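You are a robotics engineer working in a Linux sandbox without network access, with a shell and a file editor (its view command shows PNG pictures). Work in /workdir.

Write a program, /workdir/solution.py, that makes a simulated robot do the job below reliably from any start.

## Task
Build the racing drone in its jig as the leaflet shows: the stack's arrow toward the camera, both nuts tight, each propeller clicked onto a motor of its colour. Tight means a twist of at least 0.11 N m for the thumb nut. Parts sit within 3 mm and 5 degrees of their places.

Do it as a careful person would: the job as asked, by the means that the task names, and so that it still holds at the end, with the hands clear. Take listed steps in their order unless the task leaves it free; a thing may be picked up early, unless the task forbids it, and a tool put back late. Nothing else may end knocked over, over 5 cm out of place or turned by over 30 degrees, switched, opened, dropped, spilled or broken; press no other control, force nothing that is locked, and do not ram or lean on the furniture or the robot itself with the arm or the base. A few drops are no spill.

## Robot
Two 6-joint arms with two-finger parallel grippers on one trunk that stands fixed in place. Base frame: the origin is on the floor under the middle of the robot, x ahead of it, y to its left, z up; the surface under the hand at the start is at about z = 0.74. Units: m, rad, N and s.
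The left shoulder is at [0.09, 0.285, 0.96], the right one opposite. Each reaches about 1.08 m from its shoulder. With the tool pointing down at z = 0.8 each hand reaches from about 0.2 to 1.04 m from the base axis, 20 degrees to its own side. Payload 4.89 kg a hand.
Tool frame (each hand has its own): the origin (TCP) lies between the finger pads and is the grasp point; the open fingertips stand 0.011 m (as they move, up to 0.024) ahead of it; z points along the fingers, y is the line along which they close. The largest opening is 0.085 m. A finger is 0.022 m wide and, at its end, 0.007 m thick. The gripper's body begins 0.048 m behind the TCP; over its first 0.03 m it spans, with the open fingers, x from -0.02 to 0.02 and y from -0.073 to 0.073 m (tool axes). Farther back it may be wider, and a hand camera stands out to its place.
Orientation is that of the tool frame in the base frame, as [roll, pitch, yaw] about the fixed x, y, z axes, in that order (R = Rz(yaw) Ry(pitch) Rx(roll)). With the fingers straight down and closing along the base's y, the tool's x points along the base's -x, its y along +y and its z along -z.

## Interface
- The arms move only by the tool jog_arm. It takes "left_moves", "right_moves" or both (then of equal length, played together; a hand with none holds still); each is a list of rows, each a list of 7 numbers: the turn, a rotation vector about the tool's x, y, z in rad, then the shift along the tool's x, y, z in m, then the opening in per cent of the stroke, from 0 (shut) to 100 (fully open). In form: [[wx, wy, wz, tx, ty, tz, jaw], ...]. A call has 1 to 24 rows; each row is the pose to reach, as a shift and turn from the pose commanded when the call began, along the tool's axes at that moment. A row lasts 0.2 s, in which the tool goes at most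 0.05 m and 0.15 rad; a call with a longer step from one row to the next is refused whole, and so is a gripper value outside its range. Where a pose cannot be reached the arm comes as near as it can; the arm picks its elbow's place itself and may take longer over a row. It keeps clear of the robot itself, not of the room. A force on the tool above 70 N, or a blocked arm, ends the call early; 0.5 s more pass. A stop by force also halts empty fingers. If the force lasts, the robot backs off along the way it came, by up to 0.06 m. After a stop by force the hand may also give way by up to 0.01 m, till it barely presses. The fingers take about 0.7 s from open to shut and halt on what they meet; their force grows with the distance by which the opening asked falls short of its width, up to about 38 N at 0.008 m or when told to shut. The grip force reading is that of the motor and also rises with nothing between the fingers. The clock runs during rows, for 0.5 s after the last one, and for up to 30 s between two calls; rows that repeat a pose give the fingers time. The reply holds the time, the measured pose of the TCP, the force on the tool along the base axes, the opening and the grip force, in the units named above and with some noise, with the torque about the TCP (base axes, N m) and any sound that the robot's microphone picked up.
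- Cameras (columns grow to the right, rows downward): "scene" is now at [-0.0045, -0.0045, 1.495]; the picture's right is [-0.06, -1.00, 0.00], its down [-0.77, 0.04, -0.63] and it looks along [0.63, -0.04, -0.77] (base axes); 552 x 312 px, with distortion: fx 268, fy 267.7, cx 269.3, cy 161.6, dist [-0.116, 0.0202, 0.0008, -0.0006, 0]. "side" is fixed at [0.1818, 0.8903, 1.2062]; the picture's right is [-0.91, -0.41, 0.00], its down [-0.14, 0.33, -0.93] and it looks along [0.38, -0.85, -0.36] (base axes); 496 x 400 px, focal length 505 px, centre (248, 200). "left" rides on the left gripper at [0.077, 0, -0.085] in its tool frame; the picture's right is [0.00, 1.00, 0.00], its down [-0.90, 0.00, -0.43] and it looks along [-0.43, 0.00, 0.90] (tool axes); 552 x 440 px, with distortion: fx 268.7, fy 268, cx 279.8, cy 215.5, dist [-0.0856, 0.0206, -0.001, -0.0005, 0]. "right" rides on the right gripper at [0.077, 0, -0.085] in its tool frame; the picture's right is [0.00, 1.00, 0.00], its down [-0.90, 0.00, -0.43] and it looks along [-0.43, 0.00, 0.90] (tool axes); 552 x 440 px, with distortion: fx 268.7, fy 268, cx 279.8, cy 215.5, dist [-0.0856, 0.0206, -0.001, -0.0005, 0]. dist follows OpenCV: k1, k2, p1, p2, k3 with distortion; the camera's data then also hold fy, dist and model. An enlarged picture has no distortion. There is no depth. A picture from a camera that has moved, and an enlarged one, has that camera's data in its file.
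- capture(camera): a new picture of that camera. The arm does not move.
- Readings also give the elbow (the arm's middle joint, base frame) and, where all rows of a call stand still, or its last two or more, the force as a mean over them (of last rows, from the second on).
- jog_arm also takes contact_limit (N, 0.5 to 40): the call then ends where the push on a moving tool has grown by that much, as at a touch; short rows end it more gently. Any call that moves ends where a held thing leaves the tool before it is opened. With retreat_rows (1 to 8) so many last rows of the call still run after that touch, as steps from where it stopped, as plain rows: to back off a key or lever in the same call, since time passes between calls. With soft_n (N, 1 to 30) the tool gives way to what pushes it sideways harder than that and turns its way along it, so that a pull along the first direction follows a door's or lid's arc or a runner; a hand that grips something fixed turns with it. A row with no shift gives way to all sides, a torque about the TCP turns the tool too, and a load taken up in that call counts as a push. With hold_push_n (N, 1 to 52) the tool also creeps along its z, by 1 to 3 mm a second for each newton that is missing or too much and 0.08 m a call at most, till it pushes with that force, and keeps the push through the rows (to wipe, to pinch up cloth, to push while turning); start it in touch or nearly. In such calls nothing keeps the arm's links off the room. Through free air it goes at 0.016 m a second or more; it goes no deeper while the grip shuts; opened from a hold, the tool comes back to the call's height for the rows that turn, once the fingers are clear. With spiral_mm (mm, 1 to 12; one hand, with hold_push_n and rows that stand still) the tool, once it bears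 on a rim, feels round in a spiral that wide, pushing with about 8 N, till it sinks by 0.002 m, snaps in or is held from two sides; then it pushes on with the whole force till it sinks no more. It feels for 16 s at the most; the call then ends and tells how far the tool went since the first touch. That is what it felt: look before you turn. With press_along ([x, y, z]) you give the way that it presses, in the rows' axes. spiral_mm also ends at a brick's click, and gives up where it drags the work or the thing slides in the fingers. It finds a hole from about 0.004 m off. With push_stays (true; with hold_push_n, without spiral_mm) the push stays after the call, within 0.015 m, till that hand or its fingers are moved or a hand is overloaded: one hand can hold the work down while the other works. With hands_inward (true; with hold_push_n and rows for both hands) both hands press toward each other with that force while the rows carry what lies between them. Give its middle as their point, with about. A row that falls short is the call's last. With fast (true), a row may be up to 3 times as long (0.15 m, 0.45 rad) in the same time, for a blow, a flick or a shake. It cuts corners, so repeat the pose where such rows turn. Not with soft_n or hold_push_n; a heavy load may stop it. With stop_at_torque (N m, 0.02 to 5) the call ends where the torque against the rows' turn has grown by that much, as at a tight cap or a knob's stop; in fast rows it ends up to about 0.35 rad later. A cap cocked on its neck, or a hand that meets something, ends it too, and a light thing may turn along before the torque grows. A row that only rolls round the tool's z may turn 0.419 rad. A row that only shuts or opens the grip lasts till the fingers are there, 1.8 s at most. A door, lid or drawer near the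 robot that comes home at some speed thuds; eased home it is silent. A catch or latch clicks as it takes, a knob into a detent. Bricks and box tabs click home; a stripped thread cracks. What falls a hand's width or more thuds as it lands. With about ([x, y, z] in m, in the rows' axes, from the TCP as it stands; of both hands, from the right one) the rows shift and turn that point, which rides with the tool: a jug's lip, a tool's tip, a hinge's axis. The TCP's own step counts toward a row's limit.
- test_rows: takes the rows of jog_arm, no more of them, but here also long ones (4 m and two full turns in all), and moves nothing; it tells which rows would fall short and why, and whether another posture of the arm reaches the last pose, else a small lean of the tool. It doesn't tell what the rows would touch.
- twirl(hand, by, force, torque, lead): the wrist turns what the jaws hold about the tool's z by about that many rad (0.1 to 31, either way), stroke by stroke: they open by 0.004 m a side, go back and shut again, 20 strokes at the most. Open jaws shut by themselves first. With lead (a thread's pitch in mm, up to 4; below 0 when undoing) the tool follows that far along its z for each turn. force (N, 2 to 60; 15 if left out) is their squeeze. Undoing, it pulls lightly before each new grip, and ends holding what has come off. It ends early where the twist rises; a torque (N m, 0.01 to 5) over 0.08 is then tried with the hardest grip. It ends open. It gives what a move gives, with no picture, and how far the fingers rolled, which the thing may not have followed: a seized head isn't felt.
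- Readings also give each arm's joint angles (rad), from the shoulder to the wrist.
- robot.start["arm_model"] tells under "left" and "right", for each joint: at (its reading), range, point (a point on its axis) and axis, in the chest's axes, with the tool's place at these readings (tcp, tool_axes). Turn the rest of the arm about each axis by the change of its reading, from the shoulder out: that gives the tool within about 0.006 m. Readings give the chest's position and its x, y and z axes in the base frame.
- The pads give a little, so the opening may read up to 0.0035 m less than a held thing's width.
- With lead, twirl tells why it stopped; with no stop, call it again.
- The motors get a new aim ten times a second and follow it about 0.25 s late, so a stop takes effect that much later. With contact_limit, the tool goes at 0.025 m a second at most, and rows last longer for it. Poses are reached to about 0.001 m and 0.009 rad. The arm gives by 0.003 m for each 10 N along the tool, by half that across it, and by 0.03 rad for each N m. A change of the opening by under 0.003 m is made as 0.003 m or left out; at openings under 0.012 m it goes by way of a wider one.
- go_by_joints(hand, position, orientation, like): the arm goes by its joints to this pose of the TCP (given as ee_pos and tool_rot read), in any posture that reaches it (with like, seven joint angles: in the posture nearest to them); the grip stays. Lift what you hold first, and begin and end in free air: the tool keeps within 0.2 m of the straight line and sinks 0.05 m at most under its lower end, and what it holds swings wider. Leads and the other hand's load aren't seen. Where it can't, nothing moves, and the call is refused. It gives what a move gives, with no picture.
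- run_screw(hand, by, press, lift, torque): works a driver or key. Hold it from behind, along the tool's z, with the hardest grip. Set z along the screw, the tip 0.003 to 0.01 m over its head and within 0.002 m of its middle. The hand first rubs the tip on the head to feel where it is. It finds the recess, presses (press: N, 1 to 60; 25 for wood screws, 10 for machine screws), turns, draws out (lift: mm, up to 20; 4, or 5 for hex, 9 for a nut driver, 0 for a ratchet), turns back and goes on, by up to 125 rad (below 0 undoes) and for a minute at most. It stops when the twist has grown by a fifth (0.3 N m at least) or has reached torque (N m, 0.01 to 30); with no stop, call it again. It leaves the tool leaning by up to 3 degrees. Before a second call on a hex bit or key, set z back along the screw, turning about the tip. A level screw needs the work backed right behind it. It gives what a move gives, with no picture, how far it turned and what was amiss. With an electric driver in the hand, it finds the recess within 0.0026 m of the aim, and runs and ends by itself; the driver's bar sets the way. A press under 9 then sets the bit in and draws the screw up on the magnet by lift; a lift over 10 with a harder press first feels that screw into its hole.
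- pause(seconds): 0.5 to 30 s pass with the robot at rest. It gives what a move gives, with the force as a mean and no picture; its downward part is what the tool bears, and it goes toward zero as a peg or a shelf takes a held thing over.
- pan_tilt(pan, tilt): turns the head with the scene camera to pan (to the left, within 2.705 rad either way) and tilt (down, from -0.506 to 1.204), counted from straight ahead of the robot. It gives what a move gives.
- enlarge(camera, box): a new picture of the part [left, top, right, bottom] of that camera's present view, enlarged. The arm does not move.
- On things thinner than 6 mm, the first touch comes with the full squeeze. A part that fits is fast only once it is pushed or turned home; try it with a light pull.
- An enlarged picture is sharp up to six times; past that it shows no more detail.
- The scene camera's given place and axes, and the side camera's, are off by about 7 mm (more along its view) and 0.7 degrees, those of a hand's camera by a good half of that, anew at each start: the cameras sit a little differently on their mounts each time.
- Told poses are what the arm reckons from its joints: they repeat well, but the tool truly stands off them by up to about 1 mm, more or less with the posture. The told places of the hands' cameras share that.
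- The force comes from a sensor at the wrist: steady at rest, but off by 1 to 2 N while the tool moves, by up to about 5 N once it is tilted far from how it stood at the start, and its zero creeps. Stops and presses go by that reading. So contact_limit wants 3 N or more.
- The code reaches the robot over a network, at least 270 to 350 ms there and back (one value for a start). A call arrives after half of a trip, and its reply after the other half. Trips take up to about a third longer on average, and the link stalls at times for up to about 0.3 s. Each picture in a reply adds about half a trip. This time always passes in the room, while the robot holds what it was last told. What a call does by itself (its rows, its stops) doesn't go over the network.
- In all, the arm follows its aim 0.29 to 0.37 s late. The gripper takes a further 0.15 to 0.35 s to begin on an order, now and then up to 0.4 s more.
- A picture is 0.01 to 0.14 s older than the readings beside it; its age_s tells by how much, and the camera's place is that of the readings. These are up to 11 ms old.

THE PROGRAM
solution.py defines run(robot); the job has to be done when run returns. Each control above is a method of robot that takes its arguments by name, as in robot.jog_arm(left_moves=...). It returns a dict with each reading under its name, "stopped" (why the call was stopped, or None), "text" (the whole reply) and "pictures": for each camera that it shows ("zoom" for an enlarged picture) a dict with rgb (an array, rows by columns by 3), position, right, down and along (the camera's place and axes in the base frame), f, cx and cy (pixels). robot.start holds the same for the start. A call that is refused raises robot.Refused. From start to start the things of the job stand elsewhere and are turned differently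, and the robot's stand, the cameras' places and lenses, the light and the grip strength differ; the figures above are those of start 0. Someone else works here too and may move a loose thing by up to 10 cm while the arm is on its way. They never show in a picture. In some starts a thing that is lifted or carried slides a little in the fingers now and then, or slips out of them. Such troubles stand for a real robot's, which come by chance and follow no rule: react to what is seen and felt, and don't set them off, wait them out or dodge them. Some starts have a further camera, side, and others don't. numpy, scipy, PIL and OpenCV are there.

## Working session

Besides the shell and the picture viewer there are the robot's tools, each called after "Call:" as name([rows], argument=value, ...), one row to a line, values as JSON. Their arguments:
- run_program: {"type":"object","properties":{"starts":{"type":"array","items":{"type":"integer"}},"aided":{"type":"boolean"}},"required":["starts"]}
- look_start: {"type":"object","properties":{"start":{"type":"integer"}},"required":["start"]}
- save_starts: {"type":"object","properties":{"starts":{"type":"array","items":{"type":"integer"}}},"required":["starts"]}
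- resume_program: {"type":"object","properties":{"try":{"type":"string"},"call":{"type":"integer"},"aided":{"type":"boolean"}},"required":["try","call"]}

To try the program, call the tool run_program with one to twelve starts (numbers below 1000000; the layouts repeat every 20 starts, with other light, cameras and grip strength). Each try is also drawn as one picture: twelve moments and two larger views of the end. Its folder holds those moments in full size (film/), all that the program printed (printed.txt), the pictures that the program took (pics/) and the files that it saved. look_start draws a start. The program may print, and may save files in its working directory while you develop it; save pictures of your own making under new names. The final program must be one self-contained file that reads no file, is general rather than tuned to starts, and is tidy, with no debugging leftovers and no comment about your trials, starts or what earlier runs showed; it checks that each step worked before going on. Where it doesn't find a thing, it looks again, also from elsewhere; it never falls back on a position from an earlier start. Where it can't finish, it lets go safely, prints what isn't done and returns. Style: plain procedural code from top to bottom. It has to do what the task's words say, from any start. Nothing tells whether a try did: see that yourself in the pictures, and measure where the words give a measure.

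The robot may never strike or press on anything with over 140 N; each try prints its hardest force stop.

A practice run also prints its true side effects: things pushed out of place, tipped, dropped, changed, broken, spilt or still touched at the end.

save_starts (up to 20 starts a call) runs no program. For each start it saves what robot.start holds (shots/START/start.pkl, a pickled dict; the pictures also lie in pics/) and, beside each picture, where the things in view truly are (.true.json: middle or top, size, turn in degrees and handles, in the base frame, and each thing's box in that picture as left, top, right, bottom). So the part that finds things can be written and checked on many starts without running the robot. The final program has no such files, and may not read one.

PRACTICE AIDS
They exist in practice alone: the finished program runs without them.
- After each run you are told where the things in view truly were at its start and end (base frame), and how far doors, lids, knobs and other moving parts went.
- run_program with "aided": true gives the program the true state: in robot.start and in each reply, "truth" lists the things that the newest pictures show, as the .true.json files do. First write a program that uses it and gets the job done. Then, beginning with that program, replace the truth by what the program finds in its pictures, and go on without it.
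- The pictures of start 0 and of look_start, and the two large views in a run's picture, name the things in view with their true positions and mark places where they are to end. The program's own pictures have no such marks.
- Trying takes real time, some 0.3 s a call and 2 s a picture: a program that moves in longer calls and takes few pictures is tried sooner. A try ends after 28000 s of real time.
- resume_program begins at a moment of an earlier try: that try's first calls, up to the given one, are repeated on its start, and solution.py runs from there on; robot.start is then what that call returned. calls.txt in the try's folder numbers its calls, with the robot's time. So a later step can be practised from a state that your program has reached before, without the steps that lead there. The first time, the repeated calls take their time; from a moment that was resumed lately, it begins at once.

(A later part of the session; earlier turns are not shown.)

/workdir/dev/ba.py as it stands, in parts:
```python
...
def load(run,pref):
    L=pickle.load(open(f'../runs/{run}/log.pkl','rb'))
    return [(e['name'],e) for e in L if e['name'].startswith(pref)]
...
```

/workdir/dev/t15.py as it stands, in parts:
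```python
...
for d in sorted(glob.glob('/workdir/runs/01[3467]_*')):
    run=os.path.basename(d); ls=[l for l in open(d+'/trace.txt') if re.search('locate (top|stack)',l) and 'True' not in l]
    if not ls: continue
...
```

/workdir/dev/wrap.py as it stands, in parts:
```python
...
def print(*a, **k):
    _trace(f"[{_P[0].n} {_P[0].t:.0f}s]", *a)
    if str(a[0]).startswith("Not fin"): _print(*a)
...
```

View /tmp/m1.png

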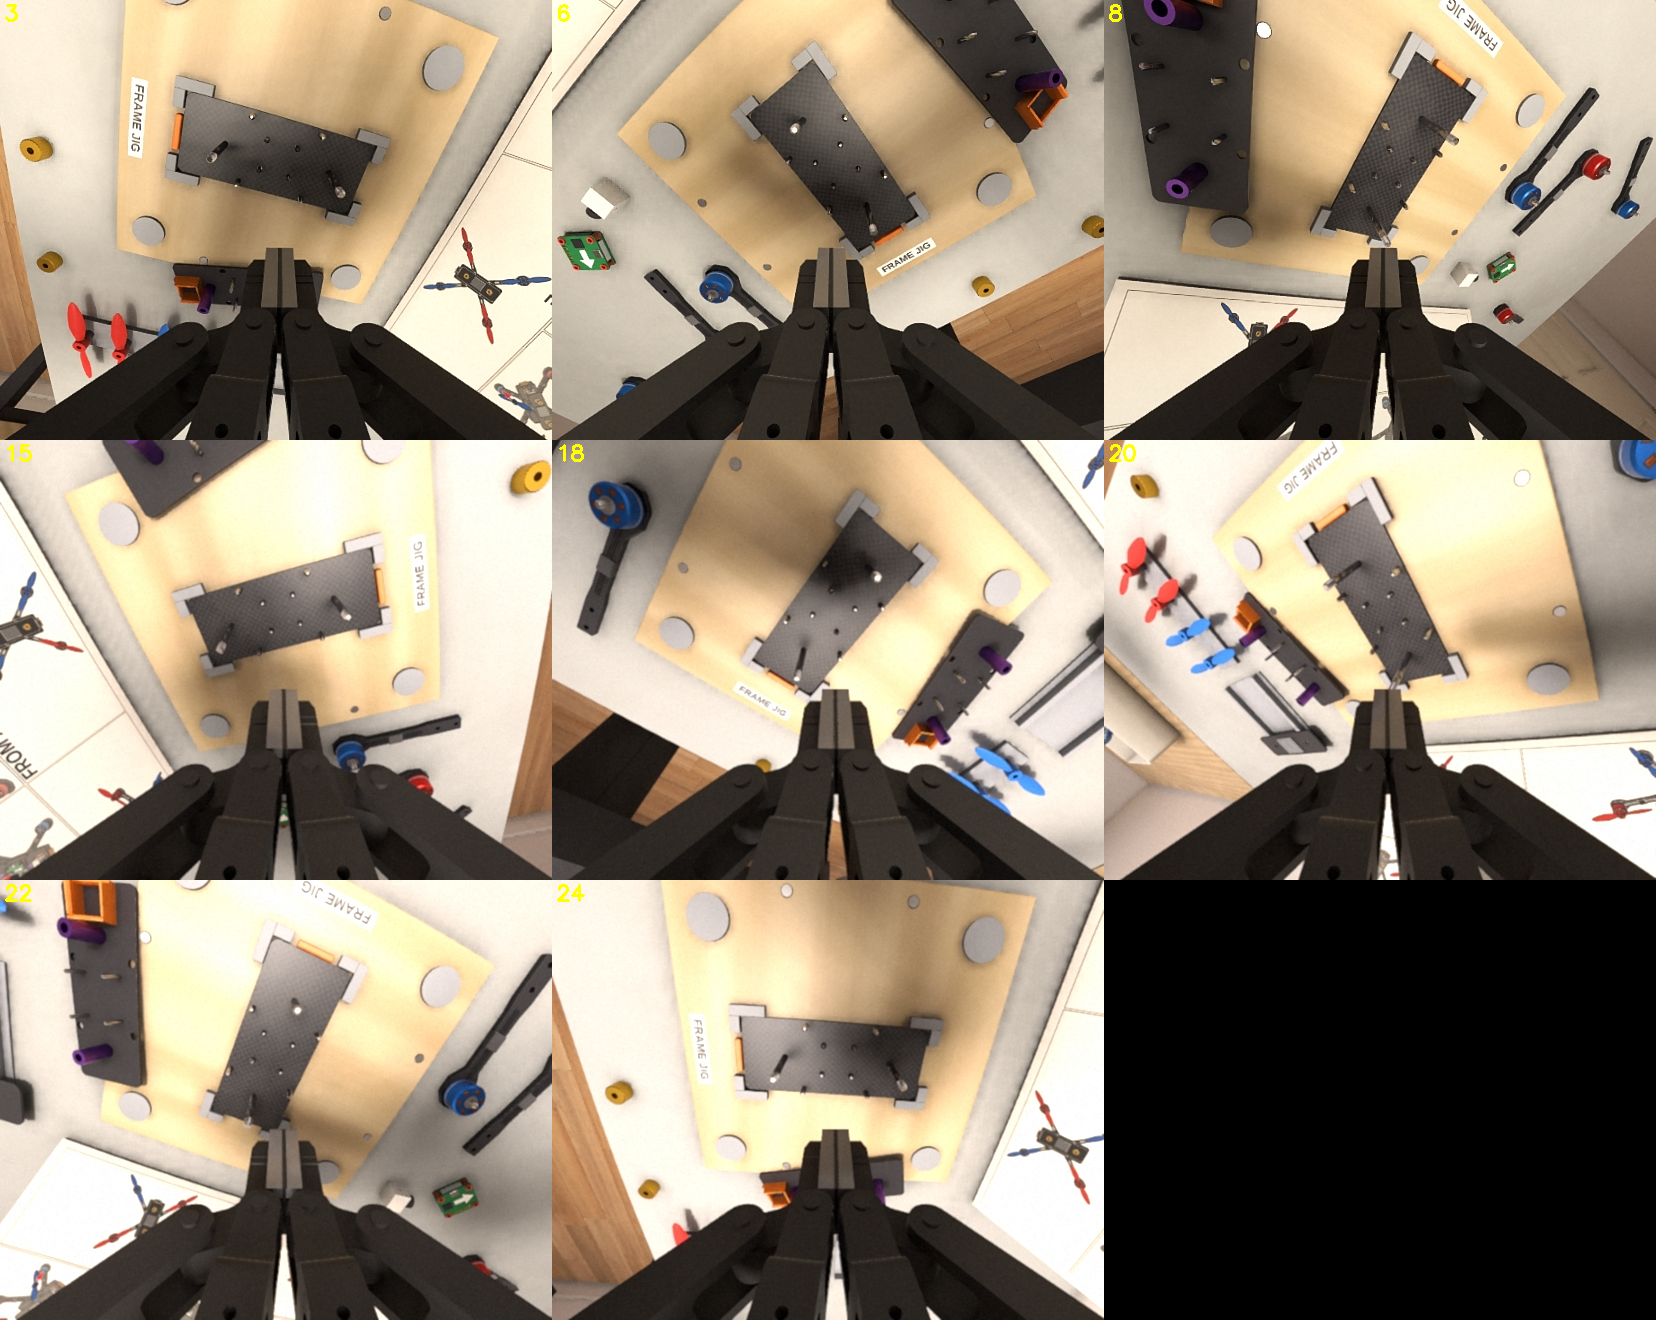

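Call:
save_starts(starts=[70,10,30,50])

```text
shots/70: start.pkl, pics/000_scene.true.json, pics/000_right.true.json, pics/000_left.true.json, pics/000_side.true.json
shots/10: start.pkl, pics/000_scene.true.json, pics/000_right.true.json, pics/000_left.true.json, pics/000_side.true.json
shots/30: start.pkl, pics/000_scene.true.json, pics/000_right.true.json, pics/000_left.true.json, pics/000_side.true.json
shots/50: start.pkl, pics/000_scene.true.json, pics/000_right.true.json, pics/000_left.true.json, pics/000_side.true.json
```

```bash
cd /workdir/runs; grep -H "\] fix" */trace.txt | sed 's/\/trace.txt//; s/  */ /g' | awk '{print}' | cut -c1-120 | tail -90
```

```text
014_start10:[20 48s] fix [ -3.19 -7.5 4.87 -0.69 0.31 0.24 576.6 -135.12 0.25] rms 0.82
014_start11:[8 20s] fix [ -3.44 2.07 -1.98 3.63 -2.45 -4.49 576.85 14.49 -3.31] rms 0.31
014_start11:[20 47s] fix [ -2.13 0.59 -4.09 -0.56 2.4 0.5 577.2 15.03 4.34] rms 0.37
014_start14:[8 21s] fix [ -7.61 -10.78 -7.36 -1.42 -3.56 -3.35 476.73 -84.87 1.15] rms 0.27
014_start14:[20 51s] fix [ 1.07 4.07 -4.95 -2. -0.13 -3.66 476.6 -84.06 4.02] rms 0.52
014_start16:[8 20s] fix [ 2.1 -1.79 0.43 -3.39 -0.08 1.11 576.99 14.71 -3.68] rms 0.34
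014_start16:[20 48s] fix [ 5.36 3.03 4.05 1.75 -1.54 0.49 578.01 14.69 4.58] rms 0.44
014_start17:[8 20s] fix [ 7.5 1.21 1.2 -2.96 -0.92 2.28 477.59 15.15 -0.85] rms 0.92
014_start17:[20 48s] fix [ 0.39 -2.12 -4.29 -3.97 -3.88 -3.26 476.98 15.6 5.22] rms 0.27
014_start18:[8 20s] fix [ 6.79 3.51 -0.39 -1.24 -0.78 7.95 527.18 -34.71 0.19] rms 0.49
014_start18:[20 47s] fix [ -4.21 -6.41 -1.59 3.08 2.75 -0.56 526.32 -34.57 -5.8 ] rms 0.46
014_start19:[8 21s] fix [ 0.47 -6.2 3.43 -0.43 -2.99 3.47 426.8 14.94 -5.17] rms 0.5
014_start19:[20 51s] fix [ 0.87 7.69 -9.5 -4.68 1.54 -1.88 426.66 15.46 5.22] rms 0.92
014_start21:[8 20s] fix [ -1.89 0.36 0.19 -2.34 -2.59 2.05 476.55 14.72 -3.4 ] rms 0.42
014_start21:[20 48s] fix [ -5.06 -1.22 8.33 -0.9 -3.63 -3.73 476.8 14.54 -8.15] rms 0.82
014_start32:[8 21s] fix [ -8.79 -0. 1.79 0.43 2.31 1.28 477.7 -84.97 -1.84] rms 0.51
014_start32:[20 49s] fix [ 6.19 0.67 2.81 -0.72 -3.55 5.39 477.24 -85.87 -2.47] rms 0.63
014_start6:[8 21s] fix [ -5.7 3.62 -2.75 0.68 0.23 3.37 527.1 -34.75 6.44] rms 0.54
014_start6:[20 49s] fix [ -1.42 -0.82 0.56 -3.03 -2.17 1.75 527.12 -34.04 1.98] rms 0.38
014_start9:[8 20s] fix [ -0.59 0.58 0.22 -4.38 -3.03 6.32 476.53 -84.97 -0.99] rms 0.49
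014_start9:[20 48s] fix [ -2.56 0.3 -0.55 0.35 0.07 -1.68 477.1 -86.22 1.66] rms 0.69
015_start0:[8 21s] fix [ 5.24 1.63 2.1 -0.56 2.16 -2.32 626.6 15.23 -3.38] rms 0.5
015_start0:[20 49s] fix [ -1.4 -1.31 -5.43 6.64 1.69 0.75 627.66 14.82 2.98] rms 0.36
015_start13:[8 22s] fix [ -0.73 -3.1 2.34 0.15 1.66 -7.18 426.72 -135.42 1.33] rms 0.68
015_start13:[20 52s] fix [ 1.85 3.66 5.33 -4.64 0.09 5.11 426.45 -134.55 4.89] rms 0.45
016_start40:[8 21s] fix [ -0.78 0.77 -4.35 2.56 -3.61 0.94 627.24 14.68 -2.51] rms 0.22
016_start40:[20 50s] fix [ -6.86 3. -6.41 -1.57 -2.62 -2.26 626.35 14.95 3.12] rms 0.68
016_start41:[8 20s] fix [ 5.09 3.3 0.78 0.77 1.61 -3.12 476.25 15.3 3.98] rms 0.58
016_start41:[20 48s] fix [ 1.39 -4.08 -1.2 -1.27 1.66 -2.08 476.66 14.98 6.98] rms 0.88
016_start46:[8 22s] fix [ 3.05 2.73 0.1 3.14 -4.2 -2.5 526.45 -34.82 3.31] rms 0.48
016_start46:[20 50s] fix [ 0. -0.15 5.81 0.19 0.42 0.57 527.2 -35.21 0.5 ] rms 0.64
016_start49:[8 21s] fix [ 1.35 1.89 8.38 -2.31 0.88 -1.3 477.6 -84.88 -2.55] rms 0.34
016_start49:[20 51s] fix [ -8.49 0.36 1.89 2.23 -2.56 -0.39 476.49 -85.32 -4.21] rms 0.31
016_start50:[8 22s] fix [ -1.53 -1.44 -3.52 1.82 2.89 9.93 576.77 -134.28 -2.16] rms 0.37
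016_start50:[20 50s] fix [ 1.03 -7.51 -1.49 2.98 -4.25 5.16 576.47 -135.61 -4.44] rms 0.47
016_start51:[8 20s] fix [ 2.16 3.22 4.97 1.44 -3.2 -1.48 577.1 15.36 6.83] rms 0.58
016_start51:[20 48s] fix [ 1.87 -2.48 -0.47 2.36 -6.96 -6.68 577.05 15.25 1.89] rms 0.42
016_start52:[8 21s] fix [-10.93 0.88 0.15 -0.64 -1.01 -5.94 477.46 -85.5 -5.35] rms 0.54
016_start52:[20 48s] fix [ 2.86 -1.2 0.61 -1.11 0.77 -2.46 477.34 -83.64 -0.11] rms 0.43
016_start54:[8 22s] fix [ -5.66 -2.3 -4.81 1.89 -2.17 0.96 477.06 -85.64 1.91] rms 0.48
016_start54:[20 51s] fix [ -2.42 -1. 4.48 0.84 0.12 -9.19 477.44 -85.55 -0.68] rms 0.49
016_start56:[8 20s] fix [ 1.47 0.79 3.18 -2.73 -6.91 -1.46 576.21 16.29 -1.82] rms 0.49
016_start56:[20 48s] fix [ -0.34 2.01 -1.32 1.49 2.28 0.01 577.88 14.65 3.06] rms 0.81
016_start57:[8 19s] fix [ -1.22 -4.92 -5.99 -4.07 1.07 -1.59 475.82 15.02 -1.37] rms 0.75
016_start57:[20 48s] fix [ -4.44 4.17 0.99 0.41 -0.6 -5.18 476.79 14.88 -2.81] rms 0.49
016_start58:[8 20s] fix [ 1.09 -1.47 3.88 1.64 -3.84 -0.82 526.95 -35.49 2.35] rms 0.5
016_start58:[20 47s] fix [ -0.07 5.13 4. -0.92 -0.29 1.05 526.9 -34.5 -0.64] rms 0.48
016_start59:[8 20s] fix [-10.06 2.75 1.67 1.57 0.05 1.97 427.52 14.87 -4.81] rms 0.37
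016_start59:[20 48s] fix [ 8.06 -0.3 -4.48 -2.18 0.56 0.71 426.73 14.8 6.46] rms 0.58
017_start40:[8 21s] fix [ -1.45 1.82 -6.06 2.24 -3.88 1.03 627.26 14.51 -0.59] rms 0.36
017_start40:[20 50s] fix [ -6.48 1.88 -5.35 -1.42 -2.58 -2.28 626.52 14.92 1.71] rms 0.55
017_start46:[8 22s] fix [ 2.1 1.8 1.64 3.3 -4.47 -2.48 526.29 -34.88 1.47] rms 0.58
017_start46:[20 50s] fix [ -2.11 5.32 -3.88 -0.7 0.14 0.53 527.21 -35.28 11.63] rms 0.73
017_start49:[8 21s] fix [ 1.63 1.6 9.38 -2.38 0.92 -1.29 477.55 -84.74 -3.78] rms 0.47
017_start49:[20 50s] fix [ -8.75 0.79 1.6 2.08 -2.6 -0.53 476.51 -85.33 -3.99] rms 0.26
017_start51:[8 21s] fix [ 2.33 2.85 5.82 1.49 -3.16 -1.48 577.11 15.32 5.69] rms 0.57
017_start51:[20 52s] fix [ 0.51 -2. -2.5 2.46 -7.12 -6.72 576.92 15.36 4.52] rms 0.51
017_start57:[8 20s] fix [ -0.23 -4.58 -5.76 -4.1 1.31 -1.52 475.67 14.95 -1.72] rms 0.85
017_start57:[20 47s] fix [ -5.29 6.79 -2.47 -0.1 -0.68 -4.99 476.66 14.7 1.85] rms 0.65
018_start40:[8 22s] fix [ -1.32 0.12 -2.74 2.65 -3.7 0.89 627.22 14.72 -4.39] rms 0.32
018_start40:[20 50s] fix [ -6.25 2.01 -3.93 -1.49 -2.48 -2.27 626.4 14.99 0.23] rms 0.59
018_start46:[8 22s] fix [ 2.31 2.63 0.77 3.18 -4.41 -2.45 526.28 -34.88 2.59] rms 0.6
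018_start46:[20 50s] fix [ -0.61 -0.46 6.85 0.24 0.29 0.54 527.22 -35.24 -0.61] rms 0.6
018_start52:[8 21s] fix [-11.62 -0.57 2.89 -0.46 -1.3 -5.94 477.35 -85.49 -8.25] rms 0.7
018_start52:[20 50s] fix [ 3.15 -1.93 0.66 -0.8 0.91 -2.35 477.43 -83.63 -0.45] rms 0.57
018_start56:[8 21s] fix [ 1.16 0.61 2.27 -2.65 -7.06 -1.46 576.17 16.28 -0.97] rms 0.54
018_start56:[20 49s] fix [ -0.58 0.93 0.37 1.77 2.11 -0. 577.57 14.8 1.32] rms 0.59
019_start61:[8 20s] fix [ 1.94 2.05 -9.17 0.33 -2.09 -1. 475.48 15.54 6.16] rms 0.75
019_start61:[20 49s] fix [ 4.91 0.71 2.55 2.41 6.42 3.6 476.68 14.42 -3.44] rms 0.43
019_start62:[8 22s] fix [ -4.27 -2.8 -1. -0.56 -1.93 -4.72 576.65 -134.79 1.44] rms 0.59
019_start62:[20 50s] fix [ -10.94 -1.84 -9.65 -0.2 -1.11 1.26 577.65 -134.63 2.15] rms 0.64
019_start63:[8 22s] fix [ 2.33 2.71 -2.48 2.44 -2.61 -1.5 576.09 -85.55 2.11] rms 0.56
019_start63:[20 50s] fix [ 2.1 -3.49 5.19 -3.23 1.15 3.49 576.67 -85.35 -0.2 ] rms 0.55
019_start64:[8 21s] fix [ 3.35 5.71 -1.01 -2.32 0.04 -2.66 527.59 -35.16 1.15] rms 0.66
019_start64:[20 48s] fix [ 0.86 5.75 -2.71 0.24 0.06 -0.2 526.38 -35.3 3.62] rms 0.7
019_start65:[8 20s] fix [ -2.11 -2.87 -4.05 4.48 -1.47 -2.41 476.54 -85.75 1.09] rms 0.43
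019_start65:[20 48s] fix [ -4.13 4.27 1.62 -1.68 -1.67 3.33 477.34 -85.43 1.47] rms 0.55
019_start66:[8 22s] fix [ -1.06 -3.44 4.03 -0.39 -5.57 -14.34 526.96 -34.9 1.78] rms 0.36
019_start66:[20 50s] fix [ 7.01 0.08 5.8 -0.5 -3.8 -4.59 526.91 -35.24 -3.5 ] rms 0.46
019_start67:[8 21s] fix [ 0.64 -0.4 -7.69 5.27 -2.61 1.35 476.72 -34.97 1.96] rms 0.56
019_start67:[20 51s] fix [ 4.07 -1.41 4.67 2.67 2.53 1.03 476.89 -35.46 -1.6 ] rms 0.55
019_start68:[8 22s] fix [ -5.05 1.49 -0.14 2.02 0.34 0.77 527.49 -84.27 -2.71] rms 0.56
019_start68:[20 50s] fix [ -1.74 3.18 -7.52 0.29 4.35 3.63 527. -84.86 8.92] rms 0.47
019_start70:[8 22s] fix [ -8.16 -1.58 -3.28 0.16 -0.6 11.19 577.42 -135.63 -1.75] rms 0.8
019_start72:[8 21s] fix [ -1.89 -0.04 -0.45 1.17 -3.42 6.95 476.16 -84.76 3.36] rms 0.5
019_start72:[20 51s] fix [ -6.36 5.74 9.34 -0.12 -2.81 -2.83 477.68 -84.62 -1.95] rms 0.34
019_start73:[8 22s] fix [ 5.64 0.52 -1.92 -1.96 5.67 0.18 426.63 -134.93 2.38] rms 0.46
019_start73:[20 50s] fix [ -4.78 0.64 -2.76 -0.82 -1.04 1.78 427.13 -135.57 0.63] rms 0.65
019_start75:[8 20s] fix [ 1.77 0.27 -0.12 -2.63 2.32 0.49 527.03 14.81 -3.4 ] rms 0.42
019_start75:[20 50s] fix [ -4.25 -4.97 3.07 0.91 1.64 1.36 527.46 15.31 -4.26] rms 0.31
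```

Call:
save_starts(starts=[1000,1001,1002,1003,1004,1005,1006,1007,1008,1009,1010,1011,1012,1013,1014,1015,1016,1017,1018,1019])

```text
shots/1000: start.pkl, pics/000_scene.true.json, pics/000_right.true.json, pics/000_left.true.json, pics/000_side.true.json
shots/1001: start.pkl, pics/000_scene.true.json, pics/000_right.true.json, pics/000_left.true.json, pics/000_side.true.json
shots/1002: start.pkl, pics/000_scene.true.json, pics/000_right.true.json, pics/000_left.true.json, pics/000_side.true.json
shots/1003: start.pkl, pics/000_scene.true.json, pics/000_right.true.json, pics/000_left.true.json, pics/000_side.true.json
shots/1004: start.pkl, pics/000_scene.true.json, pics/000_right.true.json, pics/000_left.true.json, pics/000_side.true.json
shots/1005: start.pkl, pics/000_scene.true.json, pics/000_right.true.json, pics/000_left.true.json, pics/000_side.true.json
shots/1006: start.pkl, pics/000_scene.true.json, pics/000_right.true.json, pics/000_left.true.json, pics/000_side.true.json
shots/1007: start.pkl, pics/000_scene.true.json, pics/000_right.true.json, pics/000_left.true.json, pics/000_side.true.json
shots/1008: start.pkl, pics/000_scene.true.json, pics/000_right.true.json, pics/000_left.true.json, pics/000_side.true.json
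shots/1009: start.pkl, pics/000_scene.true.json, pics/000_right.true.json, pics/000_left.true.json, pics/000_side.true.json
shots/1010: start.pkl, pics/000_scene.true.json, pics/000_right.true.json, pics/000_left.true.json, pics/000_side.true.json
shots/1011: start.pkl, pics/000_scene.true.json, pics/000_right.true.json, pics/000_left.true.json, pics/000_side.true.json
shots/1012: start.pkl, pics/000_scene.true.json, pics/000_right.true.json, pics/000_left.true.json, pics/000_side.true.json
shots/1013: start.pkl, pics/000_scene.true.json, pics/000_right.true.json, pics/000_left.true.json, pics/000_side.true.json
shots/1014: start.pkl, pics/000_scene.true.json, pics/000_right.true.json, pics/000_left.true.json, pics/000_side.true.json
shots/1015: start.pkl, pics/000_scene.true.json, pics/000_right.true.json, pics/000_left.true.json, pics/000_side.true.json
shots/1016: start.pkl, pics/000_scene.true.json, pics/000_right.true.json, pics/000_left.true.json, pics/000_side.true.json
shots/1017: start.pkl, pics/000_scene.true.json, pics/000_right.true.json, pics/000_left.true.json, pics/000_side.true.json
shots/1018: start.pkl, pics/000_scene.true.json, pics/000_right.true.json, pics/000_left.true.json, pics/000_side.true.json
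shots/1019: start.pkl, pics/000_scene.true.json, pics/000_right.true.json, pics/000_left.true.json, pics/000_side.true.json
```

Call:
save_starts(starts=[1020,1021,1022,1023,1024,1025,1026,1027,1028,1029,1030,1031,1032,1033,1034,1035,1036,1037,1038,1039])

```text
shots/1020: start.pkl, pics/000_scene.true.json, pics/000_right.true.json, pics/000_left.true.json, pics/000_side.true.json
shots/1021: start.pkl, pics/000_scene.true.json, pics/000_right.true.json, pics/000_left.true.json, pics/000_side.true.json
shots/1022: start.pkl, pics/000_scene.true.json, pics/000_right.true.json, pics/000_left.true.json, pics/000_side.true.json
shots/1023: start.pkl, pics/000_scene.true.json, pics/000_right.true.json, pics/000_left.true.json, pics/000_side.true.json
shots/1024: start.pkl, pics/000_scene.true.json, pics/000_right.true.json, pics/000_left.true.json, pics/000_side.true.json
shots/1025: start.pkl, pics/000_scene.true.json, pics/000_right.true.json, pics/000_left.true.json, pics/000_side.true.json
shots/1026: start.pkl, pics/000_scene.true.json, pics/000_right.true.json, pics/000_left.true.json, pics/000_side.true.json
shots/1027: start.pkl, pics/000_scene.true.json, pics/000_right.true.json, pics/000_left.true.json, pics/000_side.true.json
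shots/1028: start.pkl, pics/000_scene.true.json, pics/000_right.true.json, pics/000_left.true.json, pics/000_side.true.json
shots/1029: start.pkl, pics/000_scene.true.json, pics/000_right.true.json, pics/000_left.true.json, pics/000_side.true.json
shots/1030: start.pkl, pics/000_scene.true.json, pics/000_right.true.json, pics/000_left.true.json, pics/000_side.true.json
shots/1031: start.pkl, pics/000_scene.true.json, pics/000_right.true.json, pics/000_left.true.json, pics/000_side.true.json
shots/1032: start.pkl, pics/000_scene.true.json, pics/000_right.true.json, pics/000_left.true.json, pics/000_side.true.json
shots/1033: start.pkl, pics/000_scene.true.json, pics/000_right.true.json, pics/000_left.true.json, pics/000_side.true.json
shots/1034: start.pkl, pics/000_scene.true.json, pics/000_right.true.json, pics/000_left.true.json, pics/000_side.true.json
shots/1035: start.pkl, pics/000_scene.true.json, pics/000_right.true.json, pics/000_left.true.json, pics/000_side.true.json
shots/1036: start.pkl, pics/000_scene.true.json, pics/000_right.true.json, pics/000_left.true.json, pics/000_side.true.json
shots/1037: start.pkl, pics/000_scene.true.json, pics/000_right.true.json, pics/000_left.true.json, pics/000_side.true.json
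shots/1038: start.pkl, pics/000_scene.true.json, pics/000_right.true.json, pics/000_left.true.json, pics/000_side.true.json
shots/1039: start.pkl, pics/000_scene.true.json, pics/000_right.true.json, pics/000_left.true.json, pics/000_side.true.json
```

Call:
save_starts(starts=[1040,1041,1042,1043,1044,1045,1046,1047,1048,1049,1050,1051,1052,1053,1054,1055,1056,1057,1058,1059])

```text
shots/1040: start.pkl, pics/000_scene.true.json, pics/000_right.true.json, pics/000_left.true.json, pics/000_side.true.json
shots/1041: start.pkl, pics/000_scene.true.json, pics/000_right.true.json, pics/000_left.true.json, pics/000_side.true.json
shots/1042: start.pkl, pics/000_scene.true.json, pics/000_right.true.json, pics/000_left.true.json, pics/000_side.true.json
shots/1043: start.pkl, pics/000_scene.true.json, pics/000_right.true.json, pics/000_left.true.json, pics/000_side.true.json
shots/1044: start.pkl, pics/000_scene.true.json, pics/000_right.true.json, pics/000_left.true.json, pics/000_side.true.json
shots/1045: start.pkl, pics/000_scene.true.json, pics/000_right.true.json, pics/000_left.true.json, pics/000_side.true.json
shots/1046: start.pkl, pics/000_scene.true.json, pics/000_right.true.json, pics/000_left.true.json, pics/000_side.true.json
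shots/1047: start.pkl, pics/000_scene.true.json, pics/000_right.true.json, pics/000_left.true.json, pics/000_side.true.json
shots/1048: start.pkl, pics/000_scene.true.json, pics/000_right.true.json, pics/000_left.true.json, pics/000_side.true.json
shots/1049: start.pkl, pics/000_scene.true.json, pics/000_right.true.json, pics/000_left.true.json, pics/000_side.true.json
shots/1050: start.pkl, pics/000_scene.true.json, pics/000_right.true.json, pics/000_left.true.json, pics/000_side.true.json
shots/1051: start.pkl, pics/000_scene.true.json, pics/000_right.true.json, pics/000_left.true.json, pics/000_side.true.json
shots/1052: start.pkl, pics/000_scene.true.json, pics/000_right.true.json, pics/000_left.true.json, pics/000_side.true.json
shots/1053: start.pkl, pics/000_scene.true.json, pics/000_right.true.json, pics/000_left.true.json, pics/000_side.true.json
shots/1054: start.pkl, pics/000_scene.true.json, pics/000_right.true.json, pics/000_left.true.json, pics/000_side.true.json
shots/1055: start.pkl, pics/000_scene.true.json, pics/000_right.true.json, pics/000_left.true.json, pics/000_side.true.json
shots/1056: start.pkl, pics/000_scene.true.json, pics/000_right.true.json, pics/000_left.true.json, pics/000_side.true.json
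shots/1057: start.pkl, pics/000_scene.true.json, pics/000_right.true.json, pics/000_left.true.json, pics/000_side.true.json
shots/1058: start.pkl, pics/000_scene.true.json, pics/000_right.true.json, pics/000_left.true.json, pics/000_side.true.json
shots/1059: start.pkl, pics/000_scene.true.json, pics/000_right.true.json, pics/000_left.true.json, pics/000_side.true.json
```

Call:
save_starts(starts=[1060,1061,1062,1063,1064,1065,1066,1067,1068,1069,1070,1071,1072,1073,1074,1075,1076,1077,1078,1079])

```text
shots/1060: start.pkl, pics/000_scene.true.json, pics/000_right.true.json, pics/000_left.true.json, pics/000_side.true.json
shots/1061: start.pkl, pics/000_scene.true.json, pics/000_right.true.json, pics/000_left.true.json, pics/000_side.true.json
shots/1062: start.pkl, pics/000_scene.true.json, pics/000_right.true.json, pics/000_left.true.json, pics/000_side.true.json
shots/1063: start.pkl, pics/000_scene.true.json, pics/000_right.true.json, pics/000_left.true.json, pics/000_side.true.json
shots/1064: start.pkl, pics/000_scene.true.json, pics/000_right.true.json, pics/000_left.true.json, pics/000_side.true.json
shots/1065: start.pkl, pics/000_scene.true.json, pics/000_right.true.json, pics/000_left.true.json, pics/000_side.true.json
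shots/1066: start.pkl, pics/000_scene.true.json, pics/000_right.true.json, pics/000_left.true.json, pics/000_side.true.json
shots/1067: start.pkl, pics/000_scene.true.json, pics/000_right.true.json, pics/000_left.true.json, pics/000_side.true.json
shots/1068: start.pkl, pics/000_scene.true.json, pics/000_right.true.json, pics/000_left.true.json, pics/000_side.true.json
shots/1069: start.pkl, pics/000_scene.true.json, pics/000_right.true.json, pics/000_left.true.json, pics/000_side.true.json
shots/1070: start.pkl, pics/000_scene.true.json, pics/000_right.true.json, pics/000_left.true.json, pics/000_side.true.json
shots/1071: start.pkl, pics/000_scene.true.json, pics/000_right.true.json, pics/000_left.true.json, pics/000_side.true.json
shots/1072: start.pkl, pics/000_scene.true.json, pics/000_right.true.json, pics/000_left.true.json, pics/000_side.true.json
shots/1073: start.pkl, pics/000_scene.true.json, pics/000_right.true.json, pics/000_left.true.json, pics/000_side.true.json
shots/1074: start.pkl, pics/000_scene.true.json, pics/000_right.true.json, pics/000_left.true.json, pics/000_side.true.json
shots/1075: start.pkl, pics/000_scene.true.json, pics/000_right.true.json, pics/000_left.true.json, pics/000_side.true.json
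shots/1076: start.pkl, pics/000_scene.true.json, pics/000_right.true.json, pics/000_left.true.json, pics/000_side.true.json
shots/1077: start.pkl, pics/000_scene.true.json, pics/000_right.true.json, pics/000_left.true.json, pics/000_side.true.json
shots/1078: start.pkl, pics/000_scene.true.json, pics/000_right.true.json, pics/000_left.true.json, pics/000_side.true.json
shots/1079: start.pkl, pics/000_scene.true.json, pics/000_right.true.json, pics/000_left.true.json, pics/000_side.true.json
```

```bash
cd /workdir/dev; cat motion.py; nproc; python3 -c "
import json
d=json.load(open('/workdir/shots/70/pics/000_scene.true.json')); print(type(d)); 
for t in (d if isinstance(d,list) else d.get('things',d)): print(str(t)[:200])"
```

```text
from vision import *
from scipy.spatial.distance import cdist
# ---------------------------------------------------------------- the hands

DOWN = turn(y=np.pi)
STROKE = 85.2 * MM
WRIST_OFFSET = 0.134
WRIST_RANGE = 2.98
CAMERA_BOX = (40, 108, -27, 27, -135, -68)
WRIST_BOX = (-70, 70, -70, 70, -330, -230)
JIG_THICKNESS = 12 * MM
LOOSE_HEIGHT = 38 * MM
GIVE = 0.43 * MM


class Unfinished(Exception):
    """The job can't go on."""


class OutOfReach(Unfinished):
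    """A part can't be had for now."""


def tool_pose(x, y, z, yaw):
    return flat(x, y, z, yaw) @ DOWN


def fingertip(opening):
    """How far the fingertips stand ahead of the TCP."""
    return (np.sqrt(57.5 ** 2 - (opening / MM / 2 - 5.6) ** 2) - 33.2) * MM


def hand_boxes(opening):
    """Boxes round the fingers, their links and the gripper's body, in mm of the tool frame."""
    half, tip = opening / MM / 2, fingertip(opening) / MM
    boxes = [(-40, 40, -62, 62, -230, -48)]
    for low, high, thick, wide in ((tip - 12, tip, 8, 11), (tip - 38, tip - 12, 14, 11), (-48, tip - 38, 32, 19)):
        boxes += [(-wide, wide, half, half + thick, low, high), (-wide, wide, -half - thick, -half, low, high)]
    return boxes


def hand_solids(opening):
    model = new_model()
    for box in hand_boxes(opening)[1:]:
        add_solid(model, rectangle(*box[:4]), *box[4:])
    return model["solids"]


def hand_points(opening):
    """Points that fill the hand, its camera and the wrist, closer together toward the fingertips."""
    points = []
    for box in hand_boxes(opening) + [CAMERA_BOX, WRIST_BOX]:
        step = 3.5 if box[5] > 0 else 9 if box[4] > -50 else 30
        axes = [np.linspace(a, b, int((b - a) / step) + 2) for a, b in zip(box[::2], box[1::2])]
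        points.append(np.stack(np.meshgrid(*axes), -1).reshape(-1, 3))
    return np.vstack(points) * MM


def clearance(points, obstacles):
    """At least how far the points are from the obstacles, which are (solids, pose) pairs."""
    least = 1.0
    for solids, place in obstacles:
        local = apply(inv(place), points)
        for planes in solids:
            least = min(least, (local @ planes[:, :3].T - planes[:, 3]).max(1).min())
    return least


def new_hand(robot, name):
    hand = {"robot": robot, "name": name, "side": 1 if name == "left" else -1, "jaw": 100.0, "fix": np.eye(4),
            "base": np.add(robot.start["arm_model"][name]["point"][0], robot.start["chest position"]),
            "pose": None, "held": None, "clicked": False}
    take_readings(hand, robot.start)
    lens = make_view(robot.start["pictures"][name])
    hand.update(aim=hand["pose"], mount=inv(hand["pose"]) @ lens["told"], K=lens["K"], dist=lens["dist"],
                size=np.array(lens["rgb"].shape[1::-1]))
    return hand


def give_up_hold(hand, pose):
    """The hand no longer holds its part, which is near where it was at this pose of the tool."""
    hand["held"].update(T=pose @ hand["in hand"], sure=False)
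    hand["held"] = None


def take_readings(hand, reply):
    name, before = hand["name"], hand["pose"]
    hand["pose"] = shift(*reply[name + "_ee_pos"])
    hand["pose"][:3, :3] = Rotation.from_euler("xyz", reply[name + "_tool_rot"]).as_matrix()
    hand["opening"], hand["force"] = reply[name + "_opening"], np.array(reply[name + "_ft_force"])
    hand["clicked"] |= any(word in str(reply.get("heard")) for word in ("snap", "click"))
    if hand["held"] and f"({name} hand): the held thing left" in (reply["stopped"] or ""):
        print("SLIPPED", hand["held"]["kind"], hand["pose"][:3, 3], hand["opening"])  # dev
        give_up_hold(hand, hand["pose"])
    elif hand["held"] and hand["opening"] < 2 * MM:
        print("GONE", hand["held"]["kind"], hand["pose"][:3, 3], hand["opening"])  # dev
        give_up_hold(hand, before)


def crowding(hand, T):
    """How deep the wrist would stand in the space in front of a shoulder, where the arm meets itself or the other one."""
    wrist, (x, y) = apply(T, (0, 0, -0.27))[:2], hand["base"][:2]
    return max(0.0, 0.24 - np.linalg.norm(wrist - (x + 0.06, y)), 2 * (0.28 - np.linalg.norm(wrist - (x, -y))))


def wrist_middle(hand, T):
    """The tool's yaw at which the wrist would be in the middle of its range."""
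    x, y = T[:2, 3] - hand["base"][:2]
    return np.arctan2(y, x) + hand["side"] * np.arcsin(min(1, WRIST_OFFSET / np.hypot(x, y)))


def wrist_angle(hand, T):
    return wrap(yaw_of(T @ DOWN) - wrist_middle(hand, T))


def between(hand, A, B, step=0.045):
    """Poses on the way from A to B, a row apart, turning the way the wrist can."""
    ends = []
    for T in (A, B):
        yaw = wrist_middle(hand, T) + wrist_angle(hand, T)
        ends.append(np.r_[T[:3, 3], yaw, untwist(T @ DOWN @ turn(z=-yaw))[:3]])
    change = ends[1] - ends[0]
    n = int(max(np.linalg.norm(change[:3]) / step, np.linalg.norm(change[3:]) / 0.13)) + 1
    return [shift(*v[:3]) @ turn(*v[4:]) @ tool_pose(0, 0, 0, v[3]) for v in np.linspace(*ends, n + 1)[1:]]


def through(hand, goals, step=0.045):
    return [T for A, B in zip([hand["aim"]] + goals, goals) for T in between(hand, A, B, step)]


def rows_for(hand, poses):
    """The poses as rows, whose turns may add up to more than half a turn."""
    rows, last = [], np.zeros(3)
    for T in poses:
        row = untwist(inv(hand["aim"]) @ T)
        other_way = row[:3] * (1 - 2 * np.pi / (np.linalg.norm(row[:3]) + 1e-9))
        last = min(row[:3], other_way, key=lambda v: np.linalg.norm(v - last))
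        rows.append([*map(float, last), *map(float, row[3:]), hand["jaw"]])
    return {hand["name"] + "_moves": rows}


def reaches(hand, T):
    """Whether the arm can come down along the fingers to this pose."""
    poses = through(hand, [T @ shift(z=-0.05)])[::-3][::-1] + [T]
    short = hand["robot"].test_rows(**rows_for(hand, poses)).get(hand["name"] + " hand would fall short", "")
    print("reaches" if not short else "SHORT", hand["name"], T[:3, 3], len(poses), short[:120]) if short else 0  # dev
    return not {str(len(poses) - 1), str(len(poses))} & set(short.split("(")[0].replace(",", " ").split())


def jog(hand, poses, **options):
    """Play the poses as rows. Returns why the hand did not get to the end, or None."""
    for first in range(0, len(poses), 24):
        batch = poses[first:first + 24]
        reply = hand["robot"].jog_arm(**rows_for(hand, batch), **options)
        take_readings(hand, reply)
        if "spiral_mm" in options or "left the tool" in (reply["stopped"] or ""):
            hand["aim"] = hand["pose"]
            return reply["stopped"]
        if "hold_push_n" in options:
            batch = [at_height(T, hand["pose"][2, 3] - GIVE * max(0, hand["force"][2])) for T in batch]
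        if reply["stopped"]:
            line = [T for A, B in zip([hand["aim"]] + batch, batch) for T in between(hand, A, B, 0.3 * MM)]
            hand["aim"] = min(line, key=lambda T: np.linalg.norm(untwist(inv(T) @ hand["pose"]) * (.1, .1, .1, 1, 1, 1)))
            return reply["stopped"]
        hand["aim"] = batch[-1]
        miss = untwist(inv(hand["aim"]) @ hand["pose"])
        turned_by, off_by = np.linalg.norm(miss[:3]), np.linalg.norm(miss[3:]) - 1.2 * GIVE * np.linalg.norm(hand["force"])
        if turned_by > 0.03 or off_by > 2 * MM:
            print("RESYNC", (miss * 1000).round(1), hand["force"])  # dev
            hand["aim"] = hand["pose"]
            if turned_by > 0.05 or off_by > 6 * MM:
                return "out of reach"
    return None


def go(hand, *goals, step=0.045, **options):
    return jog(hand, through(hand, list(goals), step), **options)


def set_opening(hand, opening):
    """The opening for the rows to come."""
    hand["jaw"] = float(np.clip(100 * (opening + 0.4 * MM) / STROKE, 0, 100)) if opening > 0 else 0.0


def grip(hand, opening):
    set_opening(hand, opening)
    return jog(hand, [hand["aim"]])


def table_level(world):
    return world["jig"][2, 3] - JIG_THICKNESS


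def lying_parts(world):
    held = [hand["held"] for hand in world["hands"].values()]
    return [part for part in world["parts"] if part["T"] is not None and not any(part is other for other in held)]


def obstacles(world, but=None):
    """Everything on the bench as (solids, pose) pairs, the jig and the leaflet first."""
    return [(JIG["solids"], world["jig"]), (LEAFLET["solids"], world["leaflet"])] + [
        (part["model"]["solids"], part["T"]) for part in lying_parts(world) if part is not but]


def leaflet_room(world, points):
    return clearance(points, [(LEAFLET["solids"], world["leaflet"])])


def moving_points(hand):
    """Points of the hand and of what it holds, in the tool's frame."""
    points = hand_points(max(hand["opening"], hand["jaw"] / 100 * STROKE))[::5]
    return np.vstack([points, outline(hand["held"], hand["in hand"])]) if hand["held"] else points


def cruising_height(world, hand):
    """The TCP's height at which the fingers and what they hold pass over everything on the bench."""
    return world["jig"][2, 3] + 0.06 + max(fingertip(0), moving_points(hand)[:, 2].max())


def passing_heights(world, hand, poses):
    """The heights at which the hand can pass these poses: with a load, no higher than the things near it demand."""
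    if not hand["held"]:
        return np.full(len(poses), cruising_height(world, hand))
    tops = np.vstack([outline(part, part["T"]) for part in lying_parts(world)])
    heights = []
    for T in poses:
        body = apply(at_height(T, 0), moving_points(hand))
        needed = np.where(cdist(body[:, :2], tops[:, :2]) < 0.028, tops[:, 2] + 0.012, 0).max(1)
        heights.append((np.maximum(needed, table_level(world) + LOOSE_HEIGHT) - body[:, 2]).max())
    return np.array(heights)


def route(world, hand, goal, back):
    """Poses up to a safe height, across (by way of a line this much nearer to the robot) and down to the goal."""
    step = 0.025 if hand["held"] else 0.04
    ends = [at_height(T, 0) for T in (hand["aim"], goal)]
    line = max(T[0, 3] for T in ends) - back
    stops = [ends[0], *(shift(x=min(0, line - T[0, 3])) @ T for T in ends), ends[1]]
    level = stops[:1] + [T for A, B in zip(stops, stops[1:]) if not np.allclose(A, B) for T in between(hand, A, B, step)]
    heights = passing_heights(world, hand, level)
    heights[0] = max(heights[0], hand["aim"][2, 3])
    heights[-1] = max(heights[-1], goal[2, 3])
    rows = np.arange(len(level))
    across = [at_height(T, (heights - 0.025 * np.abs(rows - k)).max()) for k, T in enumerate(level)]
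    up = between(hand, hand["aim"], across[0], step) if across[0][2, 3] > hand["aim"][2, 3] + 0.1 * MM else []
    down = between(hand, across[-1], goal, step) if across[-1][2, 3] > goal[2, 3] + 0.1 * MM else []
    return up + across[1:] + down or [goal]


def travel(world, hand, goal):
    """Go to the goal over the things on the bench, drawing back from the leaflet where need be.

    Returns why the hand did not get there, or None.
    """
    routes, body = [], moving_points(hand)
    for back in (0, 0.05, 0.1, 0.16, 0.24):
        poses = route(world, hand, goal, back)
        routes.append((leaflet_room(world, np.vstack([apply(T, body) for T in poses])), back, poses))
        if routes[-1][0] > 0.015:
            break
    room, _, poses = max(routes, key=lambda item: min(item[0], 0.015) - 0.01 * item[1])
    if room < min(0, leaflet_room(world, apply(hand["aim"], body))) - 2 * MM:
        print("NO WAY", room, goal[:3, 3])  # dev
        return "no way past the leaflet"
    stopped = jog(hand, poses)
    if "passed its limit" in (stopped or ""):
        world["bumps"] += 1
        if world["bumps"] == 2:
            raise Unfinished("the arm meets something that it does not know of")
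    return stopped


def rise(world, hand):
    """Draw the empty hand back along its fingers, then lift it to where it can travel."""
    clear = hand["aim"] @ shift(z=-0.015)
    top = at_height(clear, max(clear[2, 3], cruising_height(world, hand)))
    return jog(hand, between(hand, hand["aim"], clear, 0.008) + between(hand, clear, top, 0.025))


def park(world, hand):
    """Move the hand out to its own side. If the other arm bars the way up, it first draws away level."""
    goal = tool_pose(0.45, hand["side"] * 0.6, world["jig"][2, 3] + 0.25, 0)
    if np.linalg.norm(hand["aim"][:3, 3] - goal[:3, 3]) > 0.02 and travel(world, hand, goal):
        if hand["aim"][2, 3] > cruising_height(world, hand) - 0.02:
            go(hand, shift(0.04, hand["side"] * 0.06) @ hand["aim"], step=0.01, contact_limit=6)
        travel(world, hand, goal)


def use(world, name):
    """This hand, with the other one out of its way."""
    for other, hand in world["hands"].items():
        if other != name:
            park(world, hand)
    return world["hands"][name]


def look(world, hand, points=None, margin=8 * MM):
    """A view from the hand's camera: all of it, or enlarged round these points."""
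    if points is None:
        picture = hand["robot"].capture(camera=hand["name"])["pictures"][hand["name"]]
    else:
        lens = {"T": hand["pose"] @ hand["mount"] @ hand["fix"], "K": hand["K"], "dist": hand["dist"]}
        pixels = np.clip(project(lens, np.vstack([points + d for d in np.vstack([np.eye(3), -np.eye(3)]) * margin])), 0, hand["size"])
        size = hand["size"] * np.clip((np.ptp(pixels, axis=0) / hand["size"]).max(), 1 / 5, 1)
        corner = np.clip((pixels.min(0) + pixels.max(0) - size) / 2, 0, hand["size"] - size)
        picture = hand["robot"].enlarge(camera=hand["name"], box=[*map(float, corner), *map(float, corner + size)])["pictures"]["zoom"]
    view = make_view(picture, hand["fix"])
    view["tool"] = view["told"] @ inv(hand["mount"])
    view["blockers"] = [(hand_solids(hand["opening"]), view["tool"]), (LEAFLET["solids"], world["leaflet"])]
    return view
2
<class 'dict'>
{'name': 'red motor arm', 'centre': [0.533, 0.094, 0.756], 'size': [0.132, 0.029, 0.033], 'yaw': 171.0, 'tilt': 0, 'foot_top_z': [0.74, 0.773], 'box': [224, 154, 239, 191]}
{'name': 'blue motor arm', 'centre': [0.457, 0.234, 0.756], 'size': [0.132, 0.029, 0.033], 'yaw': 48.0, 'tilt': 0, 'foot_top_z': [0.74, 0.773], 'box': [165, 178, 201, 210]}
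{'name': 'red motor arm', 'centre': [0.757, 0.271, 0.756], 'size': [0.132, 0.029, 0.033], 'yaw': -106.0, 'tilt': 0, 'foot_top_z': [0.74, 0.773], 'box': [165, 116, 202, 127]}
{'name': 'blue motor arm', 'centre': [0.498, 0.027, 0.756], 'size': [0.132, 0.029, 0.033], 'yaw': 0.0, 'tilt': 0, 'foot_top_z': [0.74, 0.773], 'box': [249, 159, 259, 201]}
{'name': 'mid plate', 'centre': [0.584, -0.267, 0.764], 'size': [0.058, 0.138, 0.029], 'yaw': -75.0, 'tilt': 13, 'foot_top_z': [0.74, 0.788], 'box': [331, 135, 364, 171]}
{'name': 'top plate', 'centre': [0.714, -0.39, 0.754], 'size': [0.044, 0.132, 0.005], 'yaw': -177.0, 'tilt': 0, 'foot_top_z': [0.752, 0.757], 'box': [356, 116, 395, 127]}
{'name': 'flight stack', 'centre': [0.652, 0.112, 0.746], 'size': [0.039, 0.039, 0.012], 'yaw': -124.0, 'tilt': 0, 'foot_top_z': [0.74, 0.751], 'box': [220, 135, 236, 148]}
{'name': 'flight camera', 'centre': [0.67, 0.044, 0.751], 'size': [0.022, 0.028, 0.022], 'yaw': -176.0, 'tilt': 0, 'foot_top_z': [0.74, 0.762], 'box': [244, 130, 253, 141]}
{'name': 'red racing propeller', 'centre': [0.421, -0.39, 0.761], 'size': [0.127, 0.015, 0.01], 'yaw': 94.0, 'tilt': 0, 'foot_top_z': [0.756, 0.766], 'box': [381, 188, 422, 196]}
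{'name': 'blue racing propeller', 'centre': [0.509, -0.39, 0.761], 'size': [0.127, 0.015, 0.01], 'yaw': 87.0, 'tilt': 0, 'foot_top_z': [0.756, 0.766], 'box': [373, 165, 413, 171]}
{'name': 'red racing propeller', 'centre': [0.465, -0.39, 0.761], 'size': [0.127, 0.015, 0.01], 'yaw': 92.0, 'tilt': 0, 'foot_top_z': [0.756, 0.766], 'box': [377, 176, 417, 183]}
{'name': 'blue racing propeller', 'centre': [0.553, -0.39, 0.761], 'size': [0.127, 0.015, 0.01], 'yaw': 90.0, 'tilt': 0, 'foot_top_z': [0.756, 0.766], 'box': [369, 154, 408, 160]}
{'name': 'thumb nut', 'centre': [0.387, -0.18, 0.746], 'size': [0.018, 0.018, 0.012], 'yaw': 29.0, 'tilt': 0, 'foot_top_z': [0.74, 0.752], 'box': [327, 206, 334, 214]}
{'name': 'thumb nut', 'centre': [0.387, -0.296, 0.746], 'size': [0.018, 0.018, 0.012], 'yaw': 11.0, 'tilt': 0, 'foot_top_z': [0.74, 0.752], 'box': [368, 205, 375, 212]}
{'name': 'plate rest', 'centre': [0.667, -0.392, 0.746], 'size': [0.1, 0.144, 0.012], 'yaw': -87.0, 'tilt': 0, 'foot_top_z': [0.74, 0.752], 'box': [361, 121, 400, 151]}
{'name': 'propeller stand', 'centre': [0.487, -0.39, 0.751], 'size': [0.044, 0.17, 0.022], 'yaw': -90.0, 'tilt': 0, 'foot_top_z': [0.74, 0.762], 'box': [380, 155, 409, 203]}
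```

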